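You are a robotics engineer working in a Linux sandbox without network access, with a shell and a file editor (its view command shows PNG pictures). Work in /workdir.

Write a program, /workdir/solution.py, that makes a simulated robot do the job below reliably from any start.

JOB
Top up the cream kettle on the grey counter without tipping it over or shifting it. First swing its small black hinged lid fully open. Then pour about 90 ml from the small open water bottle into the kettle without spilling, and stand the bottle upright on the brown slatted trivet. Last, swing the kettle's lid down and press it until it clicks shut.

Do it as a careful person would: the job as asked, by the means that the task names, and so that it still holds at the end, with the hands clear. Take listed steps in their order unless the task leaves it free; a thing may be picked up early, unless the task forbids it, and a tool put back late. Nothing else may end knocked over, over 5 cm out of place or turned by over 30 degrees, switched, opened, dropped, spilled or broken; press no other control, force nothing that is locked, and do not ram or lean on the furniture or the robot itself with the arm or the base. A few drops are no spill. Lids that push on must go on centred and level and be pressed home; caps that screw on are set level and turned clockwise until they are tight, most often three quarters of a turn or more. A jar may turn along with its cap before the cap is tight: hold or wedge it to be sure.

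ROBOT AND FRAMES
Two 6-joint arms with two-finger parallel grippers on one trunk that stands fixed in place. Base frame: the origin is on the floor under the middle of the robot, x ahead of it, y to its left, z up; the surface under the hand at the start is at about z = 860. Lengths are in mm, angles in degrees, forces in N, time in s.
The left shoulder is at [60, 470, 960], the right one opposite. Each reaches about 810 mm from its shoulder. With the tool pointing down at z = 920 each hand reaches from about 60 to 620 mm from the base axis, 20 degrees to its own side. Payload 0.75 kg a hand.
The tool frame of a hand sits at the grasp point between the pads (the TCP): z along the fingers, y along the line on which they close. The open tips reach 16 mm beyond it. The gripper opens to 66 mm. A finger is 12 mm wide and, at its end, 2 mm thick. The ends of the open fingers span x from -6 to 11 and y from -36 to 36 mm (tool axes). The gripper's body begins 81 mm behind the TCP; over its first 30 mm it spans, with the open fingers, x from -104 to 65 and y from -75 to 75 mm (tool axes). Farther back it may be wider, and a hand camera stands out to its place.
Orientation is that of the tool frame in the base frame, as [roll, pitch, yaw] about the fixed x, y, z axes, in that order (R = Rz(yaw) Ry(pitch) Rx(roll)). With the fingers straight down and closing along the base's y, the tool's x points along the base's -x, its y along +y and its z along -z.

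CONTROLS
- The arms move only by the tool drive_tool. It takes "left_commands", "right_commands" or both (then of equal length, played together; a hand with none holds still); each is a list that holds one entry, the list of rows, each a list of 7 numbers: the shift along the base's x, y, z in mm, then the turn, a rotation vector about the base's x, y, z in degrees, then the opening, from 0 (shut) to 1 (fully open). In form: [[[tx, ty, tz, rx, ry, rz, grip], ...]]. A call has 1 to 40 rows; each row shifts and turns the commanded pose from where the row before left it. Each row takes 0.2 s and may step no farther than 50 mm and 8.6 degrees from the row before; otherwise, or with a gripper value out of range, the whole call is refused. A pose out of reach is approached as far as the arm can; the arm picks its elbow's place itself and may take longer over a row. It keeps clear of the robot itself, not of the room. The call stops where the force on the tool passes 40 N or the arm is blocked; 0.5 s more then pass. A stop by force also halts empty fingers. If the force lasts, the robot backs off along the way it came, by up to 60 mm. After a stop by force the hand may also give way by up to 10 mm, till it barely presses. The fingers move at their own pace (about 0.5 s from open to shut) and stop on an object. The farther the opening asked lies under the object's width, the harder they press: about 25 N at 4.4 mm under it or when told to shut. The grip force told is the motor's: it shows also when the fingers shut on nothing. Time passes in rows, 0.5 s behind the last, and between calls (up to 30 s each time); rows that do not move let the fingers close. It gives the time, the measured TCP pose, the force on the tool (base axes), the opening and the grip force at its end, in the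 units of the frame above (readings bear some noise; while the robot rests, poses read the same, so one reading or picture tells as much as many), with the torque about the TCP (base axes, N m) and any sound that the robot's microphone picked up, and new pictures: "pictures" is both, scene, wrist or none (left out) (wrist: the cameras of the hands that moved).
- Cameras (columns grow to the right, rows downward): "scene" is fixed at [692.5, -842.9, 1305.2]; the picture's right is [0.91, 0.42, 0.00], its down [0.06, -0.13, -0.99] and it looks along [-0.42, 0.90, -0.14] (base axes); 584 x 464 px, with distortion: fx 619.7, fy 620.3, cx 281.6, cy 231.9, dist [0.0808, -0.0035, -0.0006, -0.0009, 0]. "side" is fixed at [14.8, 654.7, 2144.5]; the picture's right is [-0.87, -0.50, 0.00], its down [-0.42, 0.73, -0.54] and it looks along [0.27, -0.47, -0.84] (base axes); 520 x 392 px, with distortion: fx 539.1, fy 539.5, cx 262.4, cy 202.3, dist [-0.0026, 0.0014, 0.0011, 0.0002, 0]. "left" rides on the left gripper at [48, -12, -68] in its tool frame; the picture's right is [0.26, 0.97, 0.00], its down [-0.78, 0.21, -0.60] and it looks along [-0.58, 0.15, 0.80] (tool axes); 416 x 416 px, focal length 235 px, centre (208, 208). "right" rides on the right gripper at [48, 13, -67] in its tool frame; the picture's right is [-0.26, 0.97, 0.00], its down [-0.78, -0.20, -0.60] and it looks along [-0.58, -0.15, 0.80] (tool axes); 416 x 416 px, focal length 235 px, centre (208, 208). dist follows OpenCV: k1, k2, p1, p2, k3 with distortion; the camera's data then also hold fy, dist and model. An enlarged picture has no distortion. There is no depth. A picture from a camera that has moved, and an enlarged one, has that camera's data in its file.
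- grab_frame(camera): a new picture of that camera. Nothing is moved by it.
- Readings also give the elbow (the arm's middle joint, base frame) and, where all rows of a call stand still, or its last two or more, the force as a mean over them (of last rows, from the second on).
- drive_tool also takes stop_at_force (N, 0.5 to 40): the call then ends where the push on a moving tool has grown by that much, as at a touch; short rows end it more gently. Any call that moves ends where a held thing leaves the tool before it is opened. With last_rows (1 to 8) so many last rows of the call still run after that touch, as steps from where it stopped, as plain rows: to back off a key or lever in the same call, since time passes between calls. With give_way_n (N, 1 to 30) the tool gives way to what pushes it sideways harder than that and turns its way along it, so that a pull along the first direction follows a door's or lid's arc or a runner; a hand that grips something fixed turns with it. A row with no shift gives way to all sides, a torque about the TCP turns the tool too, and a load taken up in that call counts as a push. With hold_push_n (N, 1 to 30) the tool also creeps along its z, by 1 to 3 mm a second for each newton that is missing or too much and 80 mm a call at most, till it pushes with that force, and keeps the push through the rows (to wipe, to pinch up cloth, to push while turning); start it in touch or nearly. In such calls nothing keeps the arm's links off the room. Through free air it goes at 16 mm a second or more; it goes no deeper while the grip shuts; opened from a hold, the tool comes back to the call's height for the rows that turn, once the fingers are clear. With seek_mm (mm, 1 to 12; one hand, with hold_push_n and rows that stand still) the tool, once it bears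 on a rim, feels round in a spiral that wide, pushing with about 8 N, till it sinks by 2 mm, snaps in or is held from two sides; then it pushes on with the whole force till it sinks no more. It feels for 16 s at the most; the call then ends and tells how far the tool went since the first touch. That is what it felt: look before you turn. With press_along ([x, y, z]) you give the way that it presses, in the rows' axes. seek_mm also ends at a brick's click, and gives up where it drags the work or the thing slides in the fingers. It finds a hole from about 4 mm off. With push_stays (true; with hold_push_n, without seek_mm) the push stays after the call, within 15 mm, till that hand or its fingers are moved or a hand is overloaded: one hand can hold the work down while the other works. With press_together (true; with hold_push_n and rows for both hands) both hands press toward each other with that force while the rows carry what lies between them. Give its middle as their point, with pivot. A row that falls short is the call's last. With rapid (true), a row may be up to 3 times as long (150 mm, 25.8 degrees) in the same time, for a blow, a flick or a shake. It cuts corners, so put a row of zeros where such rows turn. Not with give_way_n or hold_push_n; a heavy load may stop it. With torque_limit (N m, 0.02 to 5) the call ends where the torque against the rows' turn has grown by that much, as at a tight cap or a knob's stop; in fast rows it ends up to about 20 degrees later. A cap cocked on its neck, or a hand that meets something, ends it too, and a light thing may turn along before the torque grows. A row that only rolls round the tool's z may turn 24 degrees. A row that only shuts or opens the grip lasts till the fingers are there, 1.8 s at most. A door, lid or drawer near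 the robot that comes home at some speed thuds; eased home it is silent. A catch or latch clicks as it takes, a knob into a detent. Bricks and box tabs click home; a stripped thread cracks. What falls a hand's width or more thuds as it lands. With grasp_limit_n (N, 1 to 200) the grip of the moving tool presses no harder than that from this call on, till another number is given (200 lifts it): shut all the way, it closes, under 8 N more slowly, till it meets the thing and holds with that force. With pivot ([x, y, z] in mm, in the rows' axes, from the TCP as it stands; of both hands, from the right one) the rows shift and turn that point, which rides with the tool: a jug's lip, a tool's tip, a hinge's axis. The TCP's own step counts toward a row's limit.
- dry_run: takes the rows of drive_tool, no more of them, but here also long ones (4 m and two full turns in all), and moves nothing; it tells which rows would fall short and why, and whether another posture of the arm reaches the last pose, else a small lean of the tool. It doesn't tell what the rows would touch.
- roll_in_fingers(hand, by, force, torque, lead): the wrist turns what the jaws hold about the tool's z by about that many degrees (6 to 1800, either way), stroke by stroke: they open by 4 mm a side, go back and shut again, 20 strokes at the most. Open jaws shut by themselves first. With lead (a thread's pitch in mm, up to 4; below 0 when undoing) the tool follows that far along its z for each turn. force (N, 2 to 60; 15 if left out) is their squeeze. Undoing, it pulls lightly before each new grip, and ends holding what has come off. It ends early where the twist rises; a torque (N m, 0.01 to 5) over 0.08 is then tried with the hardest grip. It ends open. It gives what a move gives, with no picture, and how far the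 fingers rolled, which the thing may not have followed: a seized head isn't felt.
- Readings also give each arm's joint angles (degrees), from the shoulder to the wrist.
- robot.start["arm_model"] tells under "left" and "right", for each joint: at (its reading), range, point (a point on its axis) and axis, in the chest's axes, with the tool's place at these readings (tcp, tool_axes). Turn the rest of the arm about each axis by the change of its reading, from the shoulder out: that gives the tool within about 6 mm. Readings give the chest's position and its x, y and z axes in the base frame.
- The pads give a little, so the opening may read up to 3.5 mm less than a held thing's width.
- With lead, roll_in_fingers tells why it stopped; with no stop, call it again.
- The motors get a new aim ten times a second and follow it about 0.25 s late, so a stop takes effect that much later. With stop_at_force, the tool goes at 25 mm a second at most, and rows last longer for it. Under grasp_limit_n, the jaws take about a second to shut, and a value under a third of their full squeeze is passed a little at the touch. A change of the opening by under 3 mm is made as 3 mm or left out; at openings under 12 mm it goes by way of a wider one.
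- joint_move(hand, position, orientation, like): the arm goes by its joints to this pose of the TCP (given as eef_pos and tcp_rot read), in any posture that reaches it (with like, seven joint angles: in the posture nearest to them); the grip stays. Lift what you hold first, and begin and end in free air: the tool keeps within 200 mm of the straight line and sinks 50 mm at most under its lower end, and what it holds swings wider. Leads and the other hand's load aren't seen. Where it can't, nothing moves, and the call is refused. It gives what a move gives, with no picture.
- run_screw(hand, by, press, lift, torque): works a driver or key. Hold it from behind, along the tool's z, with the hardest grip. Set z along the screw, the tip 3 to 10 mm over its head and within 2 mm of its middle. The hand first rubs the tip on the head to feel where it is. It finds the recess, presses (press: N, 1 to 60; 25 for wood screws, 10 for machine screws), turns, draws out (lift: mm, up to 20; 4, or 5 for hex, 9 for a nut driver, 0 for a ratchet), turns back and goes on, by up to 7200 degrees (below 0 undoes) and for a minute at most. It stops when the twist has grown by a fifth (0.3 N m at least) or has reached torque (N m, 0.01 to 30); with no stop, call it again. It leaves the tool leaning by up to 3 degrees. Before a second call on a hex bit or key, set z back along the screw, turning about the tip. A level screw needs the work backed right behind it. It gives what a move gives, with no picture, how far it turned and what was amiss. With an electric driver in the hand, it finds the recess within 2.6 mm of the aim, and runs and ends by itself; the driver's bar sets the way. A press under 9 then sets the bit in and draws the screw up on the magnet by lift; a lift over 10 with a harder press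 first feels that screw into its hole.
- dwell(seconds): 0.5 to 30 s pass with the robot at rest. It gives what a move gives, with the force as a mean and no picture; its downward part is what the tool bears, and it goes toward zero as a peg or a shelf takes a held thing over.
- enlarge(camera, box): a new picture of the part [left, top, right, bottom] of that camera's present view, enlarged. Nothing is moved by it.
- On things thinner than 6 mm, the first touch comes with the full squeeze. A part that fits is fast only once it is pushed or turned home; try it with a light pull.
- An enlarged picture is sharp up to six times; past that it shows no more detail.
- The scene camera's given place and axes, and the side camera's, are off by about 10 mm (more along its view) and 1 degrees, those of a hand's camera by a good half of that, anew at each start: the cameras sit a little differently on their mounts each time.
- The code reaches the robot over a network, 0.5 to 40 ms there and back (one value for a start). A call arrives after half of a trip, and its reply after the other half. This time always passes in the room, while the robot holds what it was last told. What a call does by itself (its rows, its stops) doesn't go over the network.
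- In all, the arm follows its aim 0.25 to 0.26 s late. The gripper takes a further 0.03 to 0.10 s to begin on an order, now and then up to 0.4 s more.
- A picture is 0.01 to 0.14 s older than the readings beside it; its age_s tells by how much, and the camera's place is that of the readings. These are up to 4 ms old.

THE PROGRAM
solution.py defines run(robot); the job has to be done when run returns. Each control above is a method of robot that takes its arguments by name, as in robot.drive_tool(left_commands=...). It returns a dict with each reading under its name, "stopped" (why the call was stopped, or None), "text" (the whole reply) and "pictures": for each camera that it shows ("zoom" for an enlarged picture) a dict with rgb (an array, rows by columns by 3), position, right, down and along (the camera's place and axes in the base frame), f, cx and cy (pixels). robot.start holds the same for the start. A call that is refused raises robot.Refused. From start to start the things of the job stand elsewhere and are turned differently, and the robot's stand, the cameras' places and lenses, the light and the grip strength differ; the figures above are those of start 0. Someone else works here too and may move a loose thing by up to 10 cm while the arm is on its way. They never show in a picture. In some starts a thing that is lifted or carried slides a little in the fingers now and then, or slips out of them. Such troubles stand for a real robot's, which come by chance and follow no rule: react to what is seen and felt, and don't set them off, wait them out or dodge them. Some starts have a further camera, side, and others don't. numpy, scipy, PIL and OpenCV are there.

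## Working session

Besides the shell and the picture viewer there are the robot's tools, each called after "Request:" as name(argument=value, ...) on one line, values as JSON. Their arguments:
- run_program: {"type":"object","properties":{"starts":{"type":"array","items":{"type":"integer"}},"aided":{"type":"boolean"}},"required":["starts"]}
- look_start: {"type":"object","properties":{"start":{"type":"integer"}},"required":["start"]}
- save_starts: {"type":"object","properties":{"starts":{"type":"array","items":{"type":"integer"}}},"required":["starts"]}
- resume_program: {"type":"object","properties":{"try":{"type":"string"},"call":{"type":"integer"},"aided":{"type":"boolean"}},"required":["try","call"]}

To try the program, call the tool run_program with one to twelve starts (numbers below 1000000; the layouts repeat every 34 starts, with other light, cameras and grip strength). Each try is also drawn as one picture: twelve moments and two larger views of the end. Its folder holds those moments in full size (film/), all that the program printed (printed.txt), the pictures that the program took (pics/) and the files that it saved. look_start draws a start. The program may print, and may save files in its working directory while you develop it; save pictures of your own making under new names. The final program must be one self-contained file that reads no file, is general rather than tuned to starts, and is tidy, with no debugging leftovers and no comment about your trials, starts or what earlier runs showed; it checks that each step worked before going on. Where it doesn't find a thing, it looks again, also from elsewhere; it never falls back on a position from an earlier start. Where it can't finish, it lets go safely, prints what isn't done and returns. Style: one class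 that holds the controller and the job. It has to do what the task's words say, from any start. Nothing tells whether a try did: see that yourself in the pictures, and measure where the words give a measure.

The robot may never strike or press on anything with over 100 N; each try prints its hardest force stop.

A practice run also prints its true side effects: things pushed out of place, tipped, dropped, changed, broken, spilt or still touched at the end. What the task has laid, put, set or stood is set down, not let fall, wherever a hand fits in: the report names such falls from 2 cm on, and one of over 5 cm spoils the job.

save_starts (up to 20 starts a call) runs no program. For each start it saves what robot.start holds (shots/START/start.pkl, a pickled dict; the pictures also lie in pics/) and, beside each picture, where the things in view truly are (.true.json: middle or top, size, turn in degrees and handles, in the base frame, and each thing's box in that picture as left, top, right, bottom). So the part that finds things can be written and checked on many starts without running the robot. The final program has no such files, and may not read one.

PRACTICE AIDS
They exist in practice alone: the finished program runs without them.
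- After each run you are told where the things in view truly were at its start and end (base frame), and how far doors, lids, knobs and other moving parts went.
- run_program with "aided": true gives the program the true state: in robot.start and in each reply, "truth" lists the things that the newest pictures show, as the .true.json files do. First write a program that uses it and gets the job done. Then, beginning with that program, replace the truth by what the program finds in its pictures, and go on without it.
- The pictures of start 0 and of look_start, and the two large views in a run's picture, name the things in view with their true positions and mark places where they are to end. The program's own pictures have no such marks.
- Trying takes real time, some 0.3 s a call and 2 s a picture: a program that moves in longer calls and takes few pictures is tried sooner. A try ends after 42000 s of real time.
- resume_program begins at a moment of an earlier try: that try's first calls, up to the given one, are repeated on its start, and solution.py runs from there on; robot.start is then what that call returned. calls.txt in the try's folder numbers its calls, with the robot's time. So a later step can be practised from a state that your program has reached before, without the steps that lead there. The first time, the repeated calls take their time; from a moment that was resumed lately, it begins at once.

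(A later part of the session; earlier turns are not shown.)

```bash
cd /workdir; cat src/10_head.py src/20_shapes.py
```

```text
"""Tops up a kettle: opens its lid, pours 90 ml from a bottle, puts the bottle on a trivet, shuts the lid.

All sensing is done with the two hand cameras. Outline models of the fingers, the kettle and the
bottle are fitted to their pictures; the fits place the things and also calibrate the arms.
Lengths are in mm and angles in degrees.
"""
import math
import warnings
from functools import partial
from itertools import product

import cv2
import numpy as np
from scipy.ndimage import maximum_filter1d
from scipy.spatial.distance import cdist
from scipy.spatial.transform import Rotation

POUR_ML = 90.0
POUR_TOLERANCE = 5.0
POUR_TIME = 12.0                                 # seconds for each helping
FLOW = 0.0025                                    # ml a second, for each squared ml beyond the brim
MAX_TILT = 103.0
COUNTER_Z = 860.0
UP = np.array([0.0, 0.0, 1.0])

HANDS = ("left", "right")
OTHER = {"left": "right", "right": "left"}
JOINT_SIGN = {"left": np.array([-1, 1, 1, -1, 1, -1.0]), "right": np.ones(6)}
JOINT_LOW = np.array([-170, -100, 20, -168, -100, -168.0])
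JOINT_HIGH = np.array([170, 65, 165, 168, 120, 168.0])
UPPER_ARM = np.array([60.0, 0.0, 300.0])
FOREARM = 300.0
HAND_LENGTH = 199.7
SOFTNESS = np.array([1.33, 0.215, 0.25, 5.7, 1.55, 5.7])   # of the joints, degrees per N m
FULL_OPENING = 66.0
PAD_X = 2.6                                      # the pads' middle in the tool frame

# Kettle frame: origin under the body's axis, x toward the handle.
HINGE = np.array([58.0, 0.0, 199.0])
KNOB = np.array([-12.7, 0.0, 219.1])
LID_FRONT = -42.3                                # its straight edge behind the spout
RIM_Z = 196.0
LID_AJAR = 2.8                                   # resting on its catch
LID_OPEN = 82.0
LID_GRIP_OPENING = 42.0
HOOK_OPENING = 58.0
HOOK_COST = 30.0                                 # of swinging the lid by its edge rather than its knob
KNOB_HOLD = np.array([PAD_X, 0.0, 8.5])          # where a pinched knob lies in the tool frame

# Bottle frame: origin under its axis. Outer radius by height.
BOTTLE_Z = np.array([0.0, 5.0, 127.0, 138.0, 145.0, 160.0, 190.0, 208.0])
BOTTLE_R = np.array([28.0, 31.0, 31.0, 30.2, 28.6, 23.2, 13.5, 13.5])
LABEL = (31.3, 116.8)                            # radius and height of its lower edge
LIP = (11.0, 208.0)                              # radius and height of the edge that the water runs over
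WATER_RADIUS = 30.0
LEVELS = np.arange(4.0, 112.0, 0.25)             # water levels that can be read, below the label
GRIP_HEIGHT = 96.0
BOTTLE_HOLD = np.array([PAD_X, 0.0, -7.0])       # where a held bottle's axis crosses the pads
BOTTLE_SQUEEZE = 20.0
GRIP_PITCHES = (0, 8, 18)
CARRY_HEIGHT = 35.0
TRIVET_TOP = 8.0

WORK_AREA = ((250, -420), (720, 540))

LIGHT, DARK, ORANGE, LINE = range(4)             # what lies on the inner side of an outline


class Trouble(Exception):
    """A step of the job can't be done."""


class Slipped(Exception):
    """The bottle has left the fingers."""


# ---------------------------------------------------------------- geometry

def vec(*values):
    return np.array(values, float)


def unit(v):
    v = np.asarray(v, float)
    return v / np.maximum(np.linalg.norm(v, axis=-1, keepdims=True), 1e-9)


def dot(a, b):
    return np.sum(np.asarray(a) * b, axis=-1)


def turn(axis, angle):
    """Rotation matrices about a coordinate axis (0, 1 or 2), for one angle or an array of them."""
    angle = np.radians(angle)
    i, j = (axis + 1) % 3, (axis + 2) % 3
    R = np.zeros(np.shape(angle) + (3, 3))
    R[..., axis, axis] = 1
    R[..., i, i] = R[..., j, j] = np.cos(angle)
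    R[..., j, i] = np.sin(angle)
    R[..., i, j] = -np.sin(angle)
    return R


def from_rotvec(v):
    return Rotation.from_rotvec(v, degrees=True).as_matrix()


def to_rotvec(R):
    return Rotation.from_matrix(R).as_rotvec(degrees=True)


def apply(R, v):
    return np.einsum("...ij,...j->...i", R, v)


def transpose(R):
    return np.swapaxes(R, -1, -2)


def swing(a, b):
    """The shortest rotation that takes direction a to direction b."""
    axis = np.cross(unit(a), unit(b))
    return from_rotvec(unit(axis) * math.degrees(math.atan2(np.linalg.norm(axis), unit(a) @ unit(b))))


def heading(v):
    return np.degrees(np.arctan2(v[..., 1], v[..., 0]))


def direction(azimuth, elevation=0.0):
    a, e = np.broadcast_arrays(np.radians(azimuth), np.radians(elevation))
    return np.stack([np.cos(a) * np.cos(e), np.sin(a) * np.cos(e), np.sin(e)], -1)


def wrap(angle):
    return (angle + 180.0) % 360.0 - 180.0


def grid(*axes):
    """All combinations of the given values, one flat array for each axis."""
    return [a.ravel().astype(float) for a in np.meshgrid(*axes, indexing="ij")]


def lid_pose(angle):
    """Rotation and shift that take points of the shut lid to the lid at this angle (kettle frame)."""
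    R = turn(1, angle)
    return R, HINGE - apply(R, HINGE)


def lid_top(radius):
    return 206 - 8 * np.minimum(radius / 58, 1) ** 2


def knob_grip(angle, azimuth, lean):
    """Tool axes, and the knob's place, for a pinch that leans from the lid's normal (kettle frame)."""
    R, t = lid_pose(angle)
    return R @ turn(2, azimuth) @ turn(1, 180.0 - lean), apply(R, KNOB) + t


def lever_grip(azimuth):
    """A pinch with the fingers' edges lying on the shut lid: tool axes (kettle frame), the knob's
    place in the tool frame, and how far behind the knob the fingers bear."""
    axes = turn(1, 6.0) @ turn(2, azimuth) @ turn(1, 108.7) @ turn(2, 180.0)
    back, side = grid(np.arange(0, 66, 3), (1, -1))
    edges = np.c_[-2.27 - 0.339 * back, side * (11.4 + 0.088 * back), 16.66 - back]
    hold = vec(PAD_X, 0, -9 if abs(azimuth) < 110 else 1)
    for _ in range(3):
        P = KNOB + (edges - hold) @ axes.T
        gaps = np.where(np.hypot(P[:, 0], P[:, 1]) < 60, P[:, 2] - lid_top(np.hypot(P[:, 0], P[:, 1])), 99)
        hold[0] += gaps.min() / axes[2, 0]
    return axes, hold, P[gaps.argmin(), 0] - KNOB[0]


def hook_path(start, end, yaw, pitch, side):
    """A way to swing the lid with the open fingers, one above the other. The lower one goes in at the
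    spout and bears the lid; the upper one draws the open lid forward. Returns the lid's angles, the lower
    fingertip's places and the tool's axes (kettle frame), and that tip's place in the tool frame."""
    length = HINGE[0] - LID_FRONT
    # The lid's angle, the tip's place along the lid from its hinge and across it, the tool's pitch.
    keys = [(LID_AJAR, length + 10, 14, 38), (LID_AJAR, length + 7, -7, 38), (LID_AJAR, length - 9, -11, 38), (25, 88, -3, 32)]
    if end > start:
        keys += [(55, 80, -3, pitch - 6), (end - 1.5 - 4 * math.sin(math.radians(abs(yaw))), 72, -3, pitch - 15)]
    else:
        reach = length - 12 - HOOK_OPENING * math.sin(math.radians(start - pitch))
        keys += [(38, 68, -3, 26), (start - 33, reach + 3, -8, pitch - 13), (start, reach, -8, pitch), (start, reach + 14, -8, pitch)]
        keys.reverse()
    angle, along, across, pitches = np.vstack([keys[:1]] + [np.linspace(a, b, 6)[1:] for a, b in zip(keys, keys[1:])]).T
    tips = HINGE + apply(turn(1, angle), np.c_[-along, 0 * along, across])
    return angle, tips, turn(2, yaw) @ turn(1, 90.0 + pitches) @ turn(2, 90.0 * side), vec(PAD_X, -side * HOOK_OPENING / 2, 16.7)


def bottle_grip(pitch):
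    """The bottle's pose in the tool frame, for a tool that points down by pitch."""
    R = turn(1, 90.0 + pitch).T
    return R, BOTTLE_HOLD - GRIP_HEIGHT * R[:, 2]


def pour_poses(opening, azimuth, side, tilts):
    """Poses of the bottle that tilts toward azimuth over the kettle's opening, held from azimuth + side."""
    toward = direction(azimuth)
    back, height = np.interp(tilts, (0, 65), (150, 14)), np.interp(tilts, (0, 30, 60, 80, 95, 110), (160, 135, 80, 46, 32, 26))
    tilted = turn(2, azimuth) @ turn(1, tilts)
    lip = opening - back[..., None] * toward + height[..., None] * UP
    return tilted @ turn(2, side), lip - tilted @ vec(LIP[0], 0, LIP[1])


def water_below(tilt, level=None):
    """Millilitres in the bottle up to a level on its axis; without one, all that it holds at this tilt."""
    z, (sine, cosine) = np.arange(0.5, LIP[1]), (math.sin(math.radians(tilt)), math.cos(math.radians(tilt)))
    radius = np.interp(z, BOTTLE_Z, BOTTLE_R) - 0.5
    surface = LIP[1] * cosine - LIP[0] * sine if level is None else level * cosine
    u = np.clip((z * cosine - surface) / (radius * sine + 0.3), -1, 1)
    return float((radius ** 2 * (np.arccos(u) - u * np.sqrt(1 - u ** 2))).sum() / 1000)


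def pouring_tilt(volume, amount):
    """The tilt at which this amount of the volume runs out in POUR_TIME. The flow goes with the square
    of what the bottle holds beyond its brim."""
    excess = (amount + math.sqrt(amount ** 2 + 4 * amount / (FLOW * POUR_TIME))) / 2
    tilts = np.arange(MAX_TILT, 55, -0.5)
    return float(np.interp(volume - excess, [water_below(tilt) for tilt in tilts], tilts))


# ---------------------------------------------------------------- arm model

def forward(shoulder, q):
    """Tool position and rotation, elbow and wrist for joint angles q (..., 6)."""
    q = np.asarray(q, float)
    base = turn(2, q[..., 0])
    elbow = shoulder + apply(base @ turn(1, q[..., 1]), UPPER_ARM)
    fore = base @ turn(1, q[..., 1] + q[..., 2])
    wrist = elbow + FOREARM * fore[..., 2]
    R = fore @ turn(2, q[..., 3]) @ turn(1, q[..., 4]) @ turn(2, q[..., 5])
    return wrist + HAND_LENGTH * R[..., 2], R, elbow, wrist


def inverse(shoulder, p, R, branch):
    """Joint angles for tool poses; branch is the sign of the wrist's bend. NaN where out of reach."""
    w = p - HAND_LENGTH * R[..., 2] - shoulder
    d, upper = np.linalg.norm(w, axis=-1), np.linalg.norm(UPPER_ARM)
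    crank = math.degrees(math.atan2(UPPER_ARM[0], UPPER_ARM[2]))
    with np.errstate(invalid="ignore"):
        lift = np.degrees(np.arccos((upper ** 2 + d ** 2 - FOREARM ** 2) / (2 * upper * d)))
        bend = np.degrees(np.arccos((d ** 2 - upper ** 2 - FOREARM ** 2) / (2 * upper * FOREARM)))
    q1 = heading(w)
    q2 = np.degrees(np.arctan2(np.hypot(w[..., 0], w[..., 1]), w[..., 2])) - lift - crank
    q3 = bend + crank
    M = transpose(turn(2, q1) @ turn(1, q2 + q3)) @ R
    q4 = np.degrees(np.arctan2(branch * M[..., 1, 2], branch * M[..., 0, 2]))
    q5 = branch * np.degrees(np.arccos(np.clip(M[..., 2, 2], -1, 1)))
    q6 = np.degrees(np.arctan2(branch * M[..., 2, 1], -branch * M[..., 2, 0]))
    return np.stack([q1, q2, q3, q4, q5, q6], -1)


def joint_room(q):
    """How far the joints are from their nearest limit; negative where beyond it or out of reach."""
    return np.nan_to_num(np.minimum(q - JOINT_LOW, JOINT_HIGH - q).min(-1), nan=-99.0)


def gravity_load(q, payload=0.0):
    """Torque of gravity on each joint, in N m."""
    p, R, elbow, wrist = forward(np.zeros(3), q)
    base = turn(2, q[0])
    fore = base @ turn(1, q[1] + q[2])
    axes = np.array([UP, base[:, 1], base[:, 1], fore[:, 2], (fore @ turn(2, q[3]))[:, 1], R[:, 2]])
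    pivots = np.array([0 * UP, 0 * UP, elbow, wrist, wrist, wrist])
    masses = ((0.8, 0.68 * elbow, 1), (0.73, elbow + 0.57 * (wrist - elbow), 2),
              (0.72, wrist + R @ vec(-10, 0, 91), 5), (payload, p, 5))
    return sum(dot(np.cross(centre - pivots, -9.81e-3 * mass * UP), axes) * (np.arange(6) <= last)
               for mass, centre, last in masses)


def hand_spheres(opening):
    """Spheres (x, y, z, radius) in the tool frame that cover the fingers, then the rest of the hand."""
    fingers = []
    for side in (1, -1):
        for back in (1, 12, 24, 38, 52, 66, 80):
            k, y = min(back, 66), opening / 2
            fingers += [(-1 - 0.34 * k, side * (y + 2 + 0.09 * k), 16 - back, 2),
                        (6.5 + 0.24 * k, side * (y + 2 + 0.09 * k), 16 - back, 2),
                        (PAD_X, side * (y + 1 + 0.38 * k), 16 - back, 2)]
    body = [(x, y, -97, 19) for x in (-13, 13) for y in (-60, -30, 0, 30, 60)]
    body += [(52, -10, -78, 15), (52, 10, -78, 15), (-85, 0, -122, 40), (-42, 0, -130, 26),
             (0, 0, -130, 38), (0, 0, -165, 33), (0, 0, -200, 38)]
    return np.array(fingers, float), np.array(body, float)


def solid_distance(radial, axial):
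    """Distance from a cylinder-like solid, given the distances from its wall and from its ends."""
    return np.hypot(np.maximum(radial, 0), np.maximum(axial, 0)) + np.minimum(np.maximum(radial, axial), 0)


def kettle_distance(P):
    """Distance of points in the kettle frame from its body, spout, handle, hinge and switch."""
    x, y, z = np.moveaxis(P, -1, 0)
    parts = [solid_distance(np.hypot(x, y) - (81 - 0.105 * np.clip(z, 0, RIM_Z)), z - RIM_Z - 2),
             solid_distance(np.abs(y) - 11, np.maximum(np.abs(x - 100) - 40, np.abs(z - 108) - 85))]
    for centre, radius in (((-68, 0, 186), 14), ((62, 0, 202), 11), ((50, -85, 20), 28)):
        parts.append(np.linalg.norm(P - centre, axis=-1) - radius)
    return np.minimum.reduce(parts)


def lid_distance(P, angle, knob=True):
    """Distance of points in the kettle frame from the lid at this angle."""
    R, t = lid_pose(angle)
    P = apply(transpose(R), P - t)
    radius = np.hypot(P[..., 0], P[..., 1])
    d = solid_distance(np.maximum(radius - 59, LID_FRONT - P[..., 0]), np.maximum(P[..., 2] - lid_top(radius), 193 - P[..., 2]))
    return np.minimum(d, np.linalg.norm(P - KNOB + 3 * UP, axis=-1) - 12) if knob else d


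def bottle_distance(P):
    """Distance of points in the bottle frame from the bottle."""
    radius = np.maximum(np.interp(P[..., 2], BOTTLE_Z, BOTTLE_R), 17)
    return solid_distance(np.hypot(P[..., 0], P[..., 1]) - radius, np.abs(P[..., 2] - 104) - 104)


def room_distance(P):
    """Distance from the counter and from the zones along the walls and beside the work area."""
    x, y, z = np.moveaxis(P, -1, 0)
    return np.minimum.reduce([
        z - COUNTER_Z - TRIVET_TOP - 4, 735 - x,
        solid_distance(520 - x, 1440 - z),
        solid_distance(np.maximum(440 - x, 520 - y), z - 1200),
        solid_distance(np.maximum(300 - x, 560 - y), z - 940),
        solid_distance(np.maximum(440 - x, y + 380), z - 985),
        solid_distance(np.hypot(x + 60, y) - 110, z - 2000)])


# ---------------------------------------------------------------- outline models
# Each model takes the camera's place in the thing's frame and returns outline points, their
# outward normals, the kind of each edge and whether it can be seen from there.

def ring(radius, z, angle):
    return np.stack(np.broadcast_arrays(radius * np.cos(angle), radius * np.sin(angle), z), -1)


def crease(P, tangent, outward, eye, kind, seen=True):
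    N = unit(np.cross(tangent, P - eye))
    return P, N * np.where(dot(N, outward) < 0, -1, 1)[:, None], np.full(len(P), kind), np.ones(len(P), bool) & seen


def hoop(radius, z, slope, eye, kind, upward, angles, facing=0.1):
    """The near side of a level circle on a turned surface whose radius grows by slope with height."""
    P = ring(radius, z, angles)
< truncated lines 346-350 >
... flanks(radius, z, slope, eye, kind):
    """Both side contours of a turned surface."""
    cosine = (radius + slope * (eye[2] - z)) / max(math.hypot(eye[0], eye[1]), 1e-6)
    half = np.arccos(np.clip(cosine, -1, 1))
    angles = math.atan2(eye[1], eye[0]) + np.r_[half, -half]
    radius, z, slope, cosine = (np.tile(a, 2) for a in np.broadcast_arrays(radius, z, slope, cosine))
    return ring(radius, z, angles), unit(ring(1, -slope, angles)), np.full(len(z), kind), np.abs(cosine) < 0.95


def tube(centre, radius, thickness, angles, eye, kind):
    """The outer contour of a level ring with a rounded edge."""
    C = centre + ring(radius, 0, angles)
    across = np.cross(ring(1, 0, angles + np.pi / 2), unit(C - eye))
    N = unit(across) * np.where(dot(across, ring(1, 0, angles)) < 0, -1, 1)[:, None]
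    return C + thickness * N, N, np.full(len(C), kind), np.linalg.norm(across, axis=1) > 0.2


def around(count):
    return np.arange(count) * 2 * np.pi / count


def joined(parts):
    return [np.concatenate(column) for column in zip(*parts)]


def finger_outline(eye, opening=FULL_OPENING):
    parts, y = [], opening / 2
    for side in (1, -1):
        k, m, n = np.linspace(2, 45, 18), np.linspace(2, 36, 18), np.linspace(-1, 6.3, 8)
        lines = ((np.c_[-2.27 - 0.339 * k, side * (y + 0.088 * k), 16.66 - k], vec(-1, 0, 0)),
                 (np.c_[7.56 + 0.211 * m, side * (y + 2.12 + 0.407 * m), 16.66 - m], vec(1, side, 0)),
                 (np.c_[n, side * y + 0 * n, 16.66 + 0 * n], UP))
        parts += [crease(P, np.gradient(P, axis=0), outward, eye, DARK) for P, outward in lines]
    return joined(parts)


def kettle_radius(z):
    s = (z - 14.6) / 179.7
    return 79.5 - 20.2 * s + 3.1 * s * (1 - s)


def handle_curve():
    def corner(a, b, c, count):
        s = np.linspace(0, 1, count, endpoint=False)[:, None]
        return (1 - s) ** 2 * a + 2 * s * (1 - s) * b + s ** 2 * c
    a, b, c, d = vec(66, 0, 174.8), vec(120.8, 0, 179.6), vec(128.6, 0, 44.8), vec(82, 0, 33.3)
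    b0, b1, c0, c1 = b - 35.2 * unit(b - a), b + 35.2 * unit(c - b), c - 29.4 * unit(c - b), c + 29.4 * unit(d - c)
    return np.vstack([np.linspace(a, b0, 4, endpoint=False), corner(b0, b, b1, 9),
                      np.linspace(b1, c0, 9, endpoint=False), corner(c0, c, c1, 8), np.linspace(c1, d, 3)])


def knob_outline(eye):
    """The part of the knob's contour that doesn't lie before the equally dark lid."""
    P, N, kind, seen = tube(KNOB, 8.0, 3.6, around(20), eye, DARK)
    behind = P + (P - eye) * ((P[:, 2] - 201) / np.maximum(eye[2] - P[:, 2], 1))[:, None]
    return P, N, kind, (np.hypot(behind[:, 0], behind[:, 1]) > 64) & (N[:, 2] > -0.6) & (unit(eye - KNOB)[2] > -0.2)


def lid_outline(eye, angle):
    """The lid's edge and its knob, at this angle (kettle frame)."""
    R, t = lid_pose(angle)
    eye = R.T @ (eye - t)
    angles = np.radians(np.linspace(-137, 137, 70 if np.linalg.norm(eye - KNOB) < 200 else 46))
    P, N, kind, seen = tube(196.4 * UP, 57.4, 1.2, angles, eye, DARK)
    view = unit(eye - P)
    far = (dot(view, ring(1, 0, angles)) < 0.25 * view[:, 2]) | ((angle > 20) & (P[:, 0] < 35))
    edge = P, N, kind, seen & far & (np.abs(view[:, 2]) > 0.24) & (P[:, 0] < 55)
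    P = np.linspace((LID_FRONT, -32, 197.6), (LID_FRONT, 32, 197.6), 10)
    front = crease(P, vec(0, 1, 0), vec(-1, 0, 0), eye, DARK, np.abs(unit(eye - P)[:, 2]) > 0.5)
    P, N, kind, seen = joined([edge, front, knob_outline(eye)])
    return P @ R.T + t, N @ R.T, kind, seen


def kettle_fittings(eye):
    """The outlines of the handle and of the water gauge."""
    C = handle_curve()
    across = np.cross(unit(np.gradient(C, axis=0)), unit(C - eye))
    parts = [(C + 10.9 * N, N, np.full(len(C), DARK), np.linalg.norm(across, axis=1) > 0.5)
             for N in (unit(across), -unit(across))]
    z, gauge = np.linspace(37, 136, 12), math.radians(-102.2)
    for side, end in ((1, 142.6), (-1, 31.0)):
        angles = gauge + side * 12.2 / kettle_radius(z)
        P = ring(kettle_radius(z), z, angles)
        parts.append(crease(P, np.gradient(P, axis=0), side * ring(1, 0, angles + np.pi / 2), eye, DARK,
                            dot(unit(ring(1, 0.1, angles)), unit(eye - P)) > 0.3))
        parts.append(hoop(kettle_radius(end), end, -0.1, eye, DARK, side,
                          gauge + vec(-8, 0, 8) / kettle_radius(end), 0.3))
    return parts


def kettle_outline(eye, lid=0.0, fittings=True):
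    """lid is the lid's angle, or None to leave the lid out."""
    z = np.linspace(24, 164, 24)
    parts = [flanks(kettle_radius(z), z, kettle_radius(z + 0.5) - kettle_radius(z - 0.5), eye, LIGHT),
             hoop(79.5, 13.1, -0.08, eye, LIGHT, -1, around(60), 0.05),
             hoop(79.3, -0.2, 0.0, eye, DARK, -1, around(60), 0.05),
             hoop(59.2, 192.6, -0.1, eye, LIGHT, 1, np.radians(np.linspace(-125, 125, 44)) if fittings else around(60), 0.05)]
    parts += kettle_fittings(eye) if fittings else []
    parts += [] if lid is None else [lid_outline(eye, lid)]
    P, N, kind, seen = joined(parts)
    sight = P[:, None] + unit(eye - P)[:, None] * np.linspace(8, 260, 22)[:, None]
    inside = (np.abs(sight[..., 2] - 100) < 100) & (np.hypot(sight[..., 0], sight[..., 1]) < 76.5 - 0.1 * sight[..., 2])
    if fittings:
        inside |= (np.linalg.norm(sight - (-58, 0, 178), axis=-1) < 24) & (P[:, 2:] < 170)
    if lid is not None:
        inside |= (lid_distance(sight, lid, knob=False) < 1) & (P[:, 2:] < RIM_Z)
    return P, N, kind, seen & ~inside.any(1)


def bottle_outline(eye):
    z = np.linspace(130, 154, 8)
    radius = partial(np.interp, xp=BOTTLE_Z, fp=BOTTLE_R)
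    parts = [hoop(*LABEL, 0, eye, ORANGE, -1, around(48)), hoop(31.0, 126.9, 0, eye, ORANGE, 1, around(48)),
             hoop(24.9, 155.4, -0.4, eye, ORANGE, -1, around(36)), hoop(23.2, 159.4, -0.4, eye, ORANGE, 1, around(36)),
             flanks(31.4, np.linspace(118, 125.5, 6), 0.0, eye, ORANGE),
             flanks(radius(z), z, (radius(z + 2) - radius(z - 2)) / 4, eye, DARK),
             hoop(29.0, -0.3, 0, eye, LINE, -1, around(36), 0.25), tube(191.9 * UP, 15.4, 1.3, around(24), eye, ORANGE)]
    return joined(parts)


def trivet_pattern(yaw, pixel):
    """The trivet from above, its frame and slats as ones; rows go along x."""
    steps = np.arange(-120, 120.1, 1.0)
    x, y, _ = np.abs((np.c_[tuple(grid(steps, steps, [0]))] @ turn(2, yaw)).T)
    edge = solid_distance(x - 62, y - 52) - 24
    pattern = (edge < 0) & ((edge > -6) | (np.abs(y % 34 - 17) < 8))
    size = int(240 / pixel) + 1
    return cv2.resize(pattern.reshape(len(steps), -1).astype(np.float32), (size, size), interpolation=cv2.INTER_AREA)


# ---------------------------------------------------------------- pictures
# A view is a dict: a picture with its lens data, feature images, the camera's pose and a mask of the fingers.

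def feature_images(rgb):
    smooth = cv2.GaussianBlur(np.asarray(rgb, np.float32), (0, 0), 0.7)
    grey = smooth.mean(2)
    return [grey, -grey, 2.0 * (smooth[..., 0] - smooth[..., 2]), 2.5 * (cv2.GaussianBlur(grey, (0, 0), 2.0) - grey)]


def sample(image, uv):
    flat = (np.reshape(uv, (-1, 2)) - 0.5).astype(np.float32)
    padded = np.pad(flat, ((0, -len(flat) % 1024), (0, 0))).reshape(-1, 1024, 2)
    values = cv2.remap(image, padded, None, cv2.INTER_LINEAR, borderMode=cv2.BORDER_REPLICATE)
    return values.reshape((-1,) + image.shape[2:])[:len(flat)].reshape(np.shape(uv)[:-1] + image.shape[2:])


def pixels(view, X):
    """Pixel positions of points given in the camera's frame."""
    return X[..., :2] / np.maximum(X[..., 2:], 1.0) * view["f"] + view["centre"]


def to_camera(view, P):
    return (P - view["eye"]) @ view["axes"]


def in_picture(view, uv):
    """Whether these pixels lie in the picture and are not covered by the fingers."""
    height, width = view["free"].shape
    return ((uv > 3) & (uv < (width - 3, height - 3))).all(-1) & (sample(view["free"], uv) > 0.5)


def outline_in_view(view, model, R, t):
    """The visible outline of a model at pose R, t in the camera's frame: points, pixels, normals, kinds."""
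    P, N, kind, seen = model(-R.T @ t)
    X = P @ R.T + t
    uv = pixels(view, X)
    seen = seen & (X[:, 2] > 15) & in_picture(view, uv)
    return X[seen], uv[seen], unit((N @ R.T)[seen, :2]), kind[seen]


def edge_strength(images, uv, normal, kind, width):
    """Contrast across edges at uv (points by trials by 2), positive where it is of the expected kind."""
    strength = np.zeros(uv.shape[:2], np.float32)
    for k in np.unique(kind):
        at, step = uv[kind == k], width * normal[kind == k, None]
        strength[kind == k] = (sample(images[k], at) if k == LINE else
                               sample(images[k], at - step) - sample(images[k], at + step))
    return strength


def outline_scores(view, model, R, t, shifts, width):
    """How well an outline lies on edges of about this width (pixels), for each shift in the camera's frame."""
    X, _, normal, kind = outline_in_view(view, model, R, t)
    if len(X) < 20:
        return np.zeros(len(shifts))
    width = round(max(width, 1.0))
    if width not in view["blurred"]:
        view["blurred"][width] = [cv2.GaussianBlur(image, (0, 0), 0.6 * width) for image in view["images"]]
    uv = pixels(view, X[:, None] + shifts)
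    strength = edge_strength(view["blurred"][width], uv, normal, kind, width) * in_picture(view, uv)
    return np.tanh(strength / 25).sum(0) / math.sqrt(len(X))


def fit_outline(view, model, R, t, reaches, middle, slack=(4.0, 30.0)):
    """Fits a model's pose in the camera's frame to the edges within each of the reaches (pixels) in turn.

    slack is how far the first pose may be off (degrees, mm). The result holds the pose, its
    information matrix (turn about middle in radians, then shift) and the share of edges that match.
    """
    first_R, first_middle = R, R @ middle + t
    prior = np.diag(np.repeat([math.radians(slack[0]), slack[1]], 3) ** -2.0)
    for reach in reaches:
        X, uv, normal, kind = outline_in_view(view, model, R, t)
        if len(X) < 20:
            return None
        offsets = np.arange(-reach - 0.5, reach + 0.6, 0.5)
        strength = edge_strength(view["images"], uv[:, None] + offsets[:, None] * normal[:, None], normal, kind, 1.0)
        inner = strength[:, 1:-1]
        peaks = (inner >= strength[:, :-2]) & (inner > strength[:, 2:]) & (inner > 3)
        merit = peaks * np.sqrt(np.abs(inner)) * np.exp(-0.5 * (offsets[1:-1] / reach) ** 2)
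        best, rows = merit.argmax(1) + 1, np.arange(len(X))
        before, peak, after = (strength[rows, best + k] for k in (-1, 0, 1))
        trust = peaks.any(1) * np.clip(peak / 15, 0, 1)
        gap = offsets[best] + np.clip(0.25 * (before - after) / np.minimum(before - 2 * peak + after, -1e-6), -1, 1)
        centre = R @ middle + t
        pull = view["f"] / X[:, 2:] * np.c_[normal, -dot(normal, X[:, :2] / X[:, 2:])]
        J = np.c_[np.cross(X - centre, pull), pull]
        drift = np.r_[np.radians(to_rotvec(R @ first_R.T)), centre - first_middle]
        step, scale = np.zeros(6), max(0.5, reach / 4)
        for _ in range(5):
            weight = trust / (1 + ((gap - J @ step) / scale) ** 2) ** 2 / (2 * scale) ** 2
            information = J.T @ (J * weight[:, None])
            step = np.linalg.solve(information + prior, J.T @ (weight * gap) - prior @ drift)
        R = from_rotvec(np.degrees(step[:3])) @ R
        t = centre + step[3:] - R @ middle
    matched = trust * (np.abs(gap - J @ step) < 2.2 * scale)
    return {"R": R, "t": t, "middle": middle, "information": information,
            "quality": float(matched.mean()), "support": float(matched.sum())}


def best_fit(fits):
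    return max(fits, key=lambda fit: fit["support"] * fit["quality"], default=None)


def lid_in_view(view, R, t):
    """The score and angle of the lid's best match, for a kettle at pose R, t in the camera's frame."""
    results = []
    for angle in np.r_[np.arange(-2, 5, 0.25), np.arange(76, 87, 1.0)]:
        X, uv, normal, kind = outline_in_view(view, partial(lid_outline, angle=angle), R, t)
        strength = edge_strength(view["images"], uv[:, None], normal, kind, 1.0) if len(X) else np.zeros(1)
        results.append((np.tanh(strength / 30).sum() / max(len(X), 12), angle))
    return max(results)


def slide_in_view(view, R, t):
    """The score and length of the best match for how far a bottle has slid down from the pose R, t in
    the camera's frame. The holding hand's camera sees the label's far edge from below, through the wall."""
    def far_edge(eye):
        P = ring(*LABEL, around(60))
        return crease(P, ring(1, 0, around(60) + np.pi / 2), -UP, eye, DARK, dot(ring(1, 0, around(60)), unit(eye - P)) < -0.25)

    images, results = {DARK: -np.log(view["images"][LIGHT] + 8)}, []
    for slide in np.arange(-10, 62, 0.5):
        X, uv, normal, kind = outline_in_view(view, far_edge, R, t - slide * R[:, 2])
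        strength = edge_strength(images, uv[:, None], normal, kind, 3.0) if len(X) else np.zeros(1)
        results.append((np.tanh(strength / 0.4).sum() / max(len(X), 12), slide))
    return max(results)


def level_scores(view, R, t):
    """How plainly the rim of a water surface shows at each of LEVELS, for a bottle at pose R, t in the
    camera's frame. Refraction adds other arcs, so the near and the far half of the rim both count."""
    smooth = cv2.GaussianBlur(np.sqrt(np.asarray(view["rgb"], np.float32).mean(2) + 10), (0, 0), 0.9)
    gy, gx = np.gradient(smooth)
    tensor = cv2.GaussianBlur(np.dstack([gx * gx, gx * gy, gy * gy]), (0, 0), 1.0)
    up = view["axes"][2]
    across = unit(np.cross(up, t))
    halves = []
    for side in (1, -1):
        angles = np.radians(np.linspace(18, 162, 50))[:, None]
        rim = WATER_RADIUS * (np.cos(angles) * across + side * np.sin(angles) * np.cross(up, across))
        uv = pixels(view, t + LEVELS[:, None, None] * R[:, 2] + rim)
        u, v = np.moveaxis(unit(np.gradient(uv, axis=1)), -1, 0)
        xx, xy, yy = np.moveaxis(sample(tensor, uv), -1, 0)
        aligned = ((xx - yy) * (v * v - u * u) - 4 * xy * u * v) / (xx + yy + 2 * np.median(xx + yy) + 0.002)
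        halves.append((aligned * in_picture(view, uv)).mean(1))
    return np.mean(halves, 0) + np.min(halves, 0)


def agreed_level(profiles):
    """The water level that the views' scores agree on, or None while it isn't plain."""
    if len(profiles) < 3:
        return None
    profiles = np.array(profiles)
    total = maximum_filter1d(profiles, 7, axis=1).mean(0)
    near = np.abs(LEVELS - LEVELS[total.argmax()]) < 2.6
    heights, peaks = profiles[:, near].max(1), LEVELS[near][profiles[:, near].argmax(1)]
    rival = total[np.abs(LEVELS - LEVELS[total.argmax()]) > 4].max()
    if (heights > 0.3).sum() < 2 or total.max() < rival + 0.36 / len(profiles):
        return None
    return float(np.average(peaks, weights=np.maximum(heights, 0) ** 2))
```

```bash
cd /workdir; cat src/30_ctl.py
```

```text
class KettleJob:
    """The controller for both arms, and the job."""

    def __init__(self, robot):
        self.robot = robot
        self.reading = dict(robot.start)
        self.random = np.random.default_rng(0)
        self.shoulder, self.command, self.mount, self.lens = {}, {}, {}, {}
        for hand in HANDS:
            self.shoulder[hand] = np.add(robot.start["chest position"], robot.start["arm_model"][hand]["point"][1])
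            self.command[hand] = self.motor_angles(hand)
            p, R = self.read_pose(hand)
            picture = robot.start["pictures"][hand]
            axes = Rotation.from_matrix(np.c_[picture["right"], picture["down"], picture["along"]]).as_matrix()
            self.mount[hand] = (R.T @ axes, R.T @ (picture["position"] - p))
            self.lens[hand] = (len(picture["rgb"]), picture["f"], vec(picture["cx"], picture["cy"]))
        self.home = dict(self.command)
        self.opening = {hand: FULL_OPENING for hand in HANDS}
        self.lag_trim = {hand: np.zeros((2, 6)) for hand in HANDS}
        self.calibration = {hand: np.zeros(14) for hand in HANDS}
        self.sightings, self.places, self.current = [], [], {}
        self.visited = {hand: [] for hand in HANDS}
        self.kettle = self.bottle = self.trivet = None      # x, y and yaw on the counter
        self.lid = 0.0                                      # its angle; None while that is in doubt
        self.held = None                                    # hand, and the bottle's pose in its tool frame
        self.water = []                                     # millilitres in the bottle, at each measuring
        self.tilts = []                                     # of the bottle, at each helping
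        self.overview = None                                # the latest view of the counter
        self.heard = ""

    # ------------------------------------------------------------ readings

    def call(self, name, **arguments):
        reply = getattr(self.robot, name)(**arguments)
        self.reading.update(reply)
        self.heard += " ".join(line for line in reply["text"].splitlines() if line.startswith("heard"))
        return reply

    def read_pose(self, hand):
        R = Rotation.from_euler("xyz", self.reading[hand + "_tcp_rot"], degrees=True).as_matrix()
        return np.array(self.reading[hand + "_eef_pos"], float), R

    def motor_angles(self, hand):
        """The joint readings, refined by the more finely read tool pose."""
        q = np.delete(self.reading[hand + "_joint angles"], 2) * JOINT_SIGN[hand]
        p, R = self.read_pose(hand)
        trial_p, trial_R = forward(self.shoulder[hand], q + np.vstack([np.zeros(6), 0.1 * np.eye(6)]))[:2]
        error = np.c_[(p - trial_p) / 0.3, to_rotvec(R @ transpose(trial_R)) / 0.1]
        J = (error[0] - error[1:]).T / 0.1
        return q + np.linalg.solve(J.T @ J + np.eye(6) / 0.1 ** 2, J.T @ error[0])

    def payload(self, hand):
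        return 0.17 if self.held and self.held[0] == hand else 0.0

    def joint_error(self, hand, q):
        """True joint angles less the motors' readings: fixed offsets, and yield under load."""
        values = self.calibration[hand]
        return values[:6] + np.r_[0, values[6:11]] * gravity_load(q, self.payload(hand))

    def angles(self, hand):
        q = self.motor_angles(hand)
        return q + self.joint_error(hand, q)

    def pose(self, hand):
        return forward(self.shoulder[hand], self.angles(hand))[:2]

    def solve(self, hand, p, R, branch=None):
        return inverse(self.shoulder[hand], p, R, np.sign(self.angles(hand)[4]) if branch is None else branch)

    @staticmethod
    def standing(place, height=0.0):
        return turn(2, place[2]), vec(place[0], place[1], COUNTER_Z + height)

    def resting_pose(self, thing):
        place = getattr(self, thing)
        on_trivet = self.trivet is not None and np.linalg.norm((place - self.trivet)[:2]) < 70
        return self.standing(place, TRIVET_TOP * on_trivet)

    # ------------------------------------------------------------ moving

    def lag_band(self, hand, q):
        """By how much soft joints with friction rest beyond their command: after a rise, after a fall."""
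        load = gravity_load(q, self.payload(hand))
        sag = vec(0, 0.215, 0.11, 0.6, 0.4, 1.2) * load
        friction = vec(0.12, 0.55, 0.28, 0.15, 0.28, 0.12) + vec(0, 0.115, 0, 0, 0, 0) * np.abs(load)
        return np.array([sag - friction, sag + friction]) + self.lag_trim[hand]

    def send(self, hand, commands, speed, spin, rest=0, **options):
        """Drives the commanded joint angles through commands; speed and spin are per row."""
        points = [self.command[hand]]
        for q in commands:
            p, R = forward(self.shoulder[hand], np.array([points[-1], q]))[:2]
            count = max(np.linalg.norm(p[1] - p[0]) / speed, np.linalg.norm(to_rotvec(R[1] @ R[0].T)) / spin,
                        np.abs(q - points[-1]).max() / 10, 1)
            points += list(np.linspace(points[-1], q, int(count + 0.8) + 1)[1:])
        points += [points[-1]] * rest
        p, R = forward(self.shoulder[hand], np.array(points))[:2]
        rows = np.c_[np.diff(p, axis=0), to_rotvec(R[1:] @ transpose(R[:-1])),
                     np.full(len(p) - 1, self.opening[hand] / FULL_OPENING)]
        for first in range(0, len(rows), 40):
            stopped = self.call("drive_tool", **{hand + "_commands": [rows[first:first + 40].tolist()]}, **options)["stopped"]
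            if stopped:
                break
        self.command[hand] = self.motor_angles(hand) if stopped else points[-1]
        if self.held and self.reading[self.held[0] + "_opening"] < 20:
            raise Slipped
        return stopped

    def follow(self, hand, path, speed=20.0, spin=5.0, rest=0, learn=True, **options):
        """Takes the true joint angles through path, leading each joint by the lag that it will have."""
        start = here = self.motor_angles(hand)
        lag, commands, run = here - self.command[hand], [], np.zeros(6)
        for q in np.atleast_2d(path):
            q = q - self.joint_error(hand, q)
            band, step = self.lag_band(hand, q), q - here
            wanted = np.where(step > 0, band[0], band[1])
            lag = lag + np.clip(wanted - lag, -8 * np.abs(step), 8 * np.abs(step))
            run = np.where(step * run < 0, step, run + step)
            if not commands:
                commands.append(here - lag)
            commands.append(q - lag)
            here = q
        stopped = self.send(hand, commands, speed, spin, rest, **options)
        if learn and not stopped:
            now = self.motor_angles(hand)
            for j in np.flatnonzero((np.abs(run) > 0.5) & (np.abs(now - start) > 0.3)):
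                side = int(run[j] < 0)
                miss = now[j] - self.command[hand][j] - band[side, j]
                self.lag_trim[hand][side, j] = np.clip(self.lag_trim[hand][side, j] + 0.5 * miss, -1, 1)
        return stopped

    def settle(self, hand, q, within=1.0, tries=6):
        """Corrects the arm till the tool is within so many mm of its pose at q; returns what is left."""
        p, R = forward(self.shoulder[hand], q)[:2]
        for attempt in range(tries + 1):
            now_p, now_R = self.pose(hand)
            left = max(np.linalg.norm(p - now_p), 3 * np.linalg.norm(to_rotvec(R @ now_R.T)))
            if left < within or attempt == tries:
                return left
            now = self.motor_angles(hand)
            error, lag = q - self.angles(hand), now - self.command[hand]
            band = self.lag_band(hand, now)
            slack = np.where(error > 0, np.maximum(lag - band[0], 0), np.minimum(lag - band[1], 0))
            step = (error + np.clip(0.85 * slack, -10 * np.abs(error), 10 * np.abs(error))) * (np.abs(error) > 0.04)
            if self.send(hand, [self.command[hand] + step], 20, 5):
                return left

    def line(self, hand, p, R=None, step=10.0):
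        """Joint angles along the straight way from the present pose to p, R."""
        p0, R0 = self.pose(hand)
        twist = to_rotvec((R0 if R is None else R) @ R0.T)
        s = np.linspace(0, 1, int(max(np.linalg.norm(p - p0) / step, np.linalg.norm(twist) / 3)) + 2)[1:, None]
        path = self.solve(hand, p0 + s * (p - p0), from_rotvec(s * twist) @ R0)
        if joint_room(path).min() < -4.5 or np.abs(np.diff(np.vstack([self.angles(hand), path]), axis=0)).max() > 40:
            raise Trouble(f"the {hand} arm can't make a straight move that it needs")
        return path

    def glide(self, hand, p, R=None, speed=12.0, within=None):
        """A straight move, corrected at its end if within (mm) is given."""
        path = self.line(hand, p, R)
        stopped = self.follow(hand, path, speed)
        if within and not stopped:
            self.settle(hand, path[-1], within)
        return stopped

    def retreat(self, hand, p):
        """A straight move away from things. Friction in a stretched arm may pass for a push, so it goes on."""
        if all(self.glide(hand, p) for _ in range(3)):
            raise Trouble(f"the {hand} hand is caught")

    def bear(self, hand, q, rate, wrench):
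        """Commands the angles q, reached in the sense of rate, so that the tool exerts a wrench (N, N m)."""
        p, R = forward(self.shoulder[hand], q + np.vstack([np.zeros(6), 0.01 * np.eye(6)]))[:2]
        J = np.c_[(p[1:] - p[0]) / 1000, np.radians(to_rotvec(R[1:] @ R[0].T))] / math.radians(0.01)
        band = self.lag_band(hand, q)
        lag = band.mean(0) - np.clip(rate / 0.1, -1, 1) * (band[1] - band[0]) / 2
        return self.send(hand, [q - self.joint_error(hand, q) - lag + SOFTNESS * (J @ wrench)], 20, 5)

    def relax(self, hand):
        """Takes the load off the tool, leaving it where it is."""
        q = self.motor_angles(hand)
        self.send(hand, [q - np.clip(q - self.command[hand], *self.lag_band(hand, q))], 20, 5)

    def set_opening(self, hand, opening, **options):
        self.opening[hand] = opening
        self.send(hand, [self.command[hand]], 20, 5, rest=2, **options)
        return self.reading[hand + "_opening"]

    def jump(self, hand, q, piece):
        """A move by the joints, in pieces so that it keeps to the straight way between the joint angles."""
        start = self.motor_angles(hand)
        goal = q - self.joint_error(hand, q)
        band = self.lag_band(hand, goal)
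        goal = goal - np.where(goal > start, band[0], band[1])
        for target in np.linspace(start, goal, int(np.abs(goal - start).max() / piece) + 2)[1:]:
            p, R = forward(self.shoulder[hand], target)[:2]
            with warnings.catch_warnings():
                warnings.simplefilter("ignore")
                orientation = Rotation.from_matrix(R).as_euler("xyz", degrees=True)
            try:
                stopped = self.call("joint_move", hand=hand, position=p.tolist(), orientation=orientation.tolist(),
                                    like=np.insert(target * JOINT_SIGN[hand], 2, 0).tolist())["stopped"]
            except self.robot.Refused:
                return False
            if stopped:
                self.command[hand] = self.motor_angles(hand)
                return False
            self.command[hand] = target
        return np.abs(self.motor_angles(hand) - goal).max() < 8

    def route(self, start, goal, fits, sample_via, straight=True):
        """Waypoints to goal, straight or by one or two vias, such that fits(a, b) holds for each leg."""
        if straight and fits(start, goal):
            return [goal]
        firsts, lasts = [], []
        for attempt in range(300):
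            via = sample_via(start + self.random.uniform(0, 1) * (goal - start), 0.3 + attempt / 120)
            reached, leads = fits(start, via), fits(via, goal)
            if reached and leads:
                return [via, goal]
            for before, after in [(via, b) for b in lasts[:4] if reached] + [(a, via) for a in firsts[:4] if leads]:
                if attempt > 60 and fits(before, after):
                    return [before, after, goal]
            firsts += [via] * bool(reached)
            lasts += [via] * bool(leads)
        return None

    def travel(self, hand, goal, margin=28.0):
        """Takes an empty hand to the joint angles goal, round what is in the way."""
        def fits(a, b):
            path = np.linspace(a, b, int(np.abs(b - a).max() / 3) + 3)
            need = np.minimum.reduce([np.full(len(path), margin)] + [
                room - 1 + 0.5 * np.abs(path - end).max(1) for end, room in zip(ends, rooms)])
            return joint_room(b) >= -4 and (self.clearance(hand, path) > need).all()

        def sample_via(q, spread):
            return q + spread * self.random.normal(size=6) * vec(25, 20, 25, 40, 30, 40) - vec(0, 10, 0, 0, 0, 0)

        for attempt in range(4 * bool(joint_room(goal) > -4)):
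            ends = np.array([self.angles(hand), goal])
            rooms = self.clearance(hand, ends)
            waypoints = self.route(*ends, fits, sample_via, attempt < 2)
            if waypoints and all(self.jump(hand, q, 25 if attempt else 70) for q in waypoints):
                return True
        return False

    def park(self, hand):
        if np.abs(self.motor_angles(hand) - self.home[hand]).max() > 10 and not self.travel(hand, self.home[hand]):
            raise Trouble(f"the {hand} arm finds no way out")

    # ------------------------------------------------------------ collision model

    def spheres(self, hand, q, opening=None, held=None):
        """Centres (..., n, 3) and radii of spheres round fingers, held bottle, hand and arm; and the
        index at which the hand's own begin."""
        p, R, elbow, wrist = forward(self.shoulder[hand], q)
        fingers, body = hand_spheres(self.opening[hand] if opening is None else opening)
        if held is not None:
            z = vec(40, 60, 80, 100, 120, 138, 155, 172, 186, 198)
            load = np.c_[held[1] + z[:, None] * held[0][:, 2], np.maximum(np.interp(z, BOTTLE_Z, BOTTLE_R) + 1, 17)]
            fingers = np.vstack([fingers, load])
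        local = np.vstack([fingers, body])
        s = np.linspace(0, 0.85, 7)[:, None]
        centres = [p[..., None, :] + local[:, :3] @ transpose(R),
                   elbow[..., None, :] + s * (wrist - elbow)[..., None, :],
                   elbow[..., None, :] + s[1:5] * (self.shoulder[hand] - elbow)[..., None, :]]
        return np.concatenate(centres, -2), np.r_[local[:, 3], np.full(11, 34.0)], len(fingers)

    def obstacle_distance(self, P, skip=(), lid=None):
        distance = np.full(P.shape[:-1], 999.0) if "room" in skip else room_distance(P)
        if "room" not in skip and (self.kettle is None or self.bottle is None and not self.held):
            distance = np.minimum(distance, solid_distance(np.maximum(260 - P[..., 0], np.abs(P[..., 1]) - 440), P[..., 2] - 1085))
        if self.kettle is not None and "kettle" not in skip:
            R, t = self.standing(self.kettle)
            local = (P - t) @ R
            distance = np.minimum(distance, kettle_distance(local))
            angles = [lid] if lid is not None else [self.lid] if self.lid is not None else [LID_AJAR, LID_OPEN]
            for angle in angles * ("lid" not in skip):
                distance = np.minimum(distance, lid_distance(local, angle))
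        if self.bottle is not None and not self.held and "bottle" not in skip:
            distance = np.minimum(distance, bottle_distance(P - self.standing(self.bottle)[1]))
        return distance

    def arm_distance(self, hand, P, loaded=True):
        """Distance of points from an arm as it stands, and from what it holds."""
        held = self.held[1:] if loaded and self.held and self.held[0] == hand else None
        centres, radii, _ = self.spheres(hand, self.angles(hand), None, held)
        chosen = (radii > 10) | (np.arange(len(radii)) % 3 == 0)
        return (cdist(P.reshape(-1, 3), centres[chosen]) - radii[chosen]).min(-1).reshape(P.shape[:-1])

    def clearance(self, hand, q, opening=None, held=None, skip=()):
        """The least gap between an arm at joint angles q (..., 6) and everything else."""
        if held is None and self.held and self.held[0] == hand and "load" not in skip:
            held = self.held[1:]
        centres, radii, body = self.spheres(hand, np.nan_to_num(q), opening, held)
        gaps = self.obstacle_distance(centres, skip) - radii
        own = centres[..., :-11, :] - self.shoulder[hand]
        base = solid_distance(np.hypot(own[..., 0], own[..., 1]) - 75, own[..., 2] - 60) - radii[:-11]
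        links = np.linalg.norm(centres[..., body:-1 - 11, None, :] - centres[..., None, -11:-6, :], axis=-1)
        gap = np.minimum.reduce([gaps.min(-1), base.min(-1), (links - radii[body:-12, None]).min((-1, -2)) - 10])
        if "arm" not in skip:
            apart = self.arm_distance(OTHER[hand], centres[..., ::2, :]) - radii[::2]
            gap = np.minimum(gap, apart.min(-1) - 30)
        return np.where(np.isfinite(q).all(-1), gap, -99.0)
```

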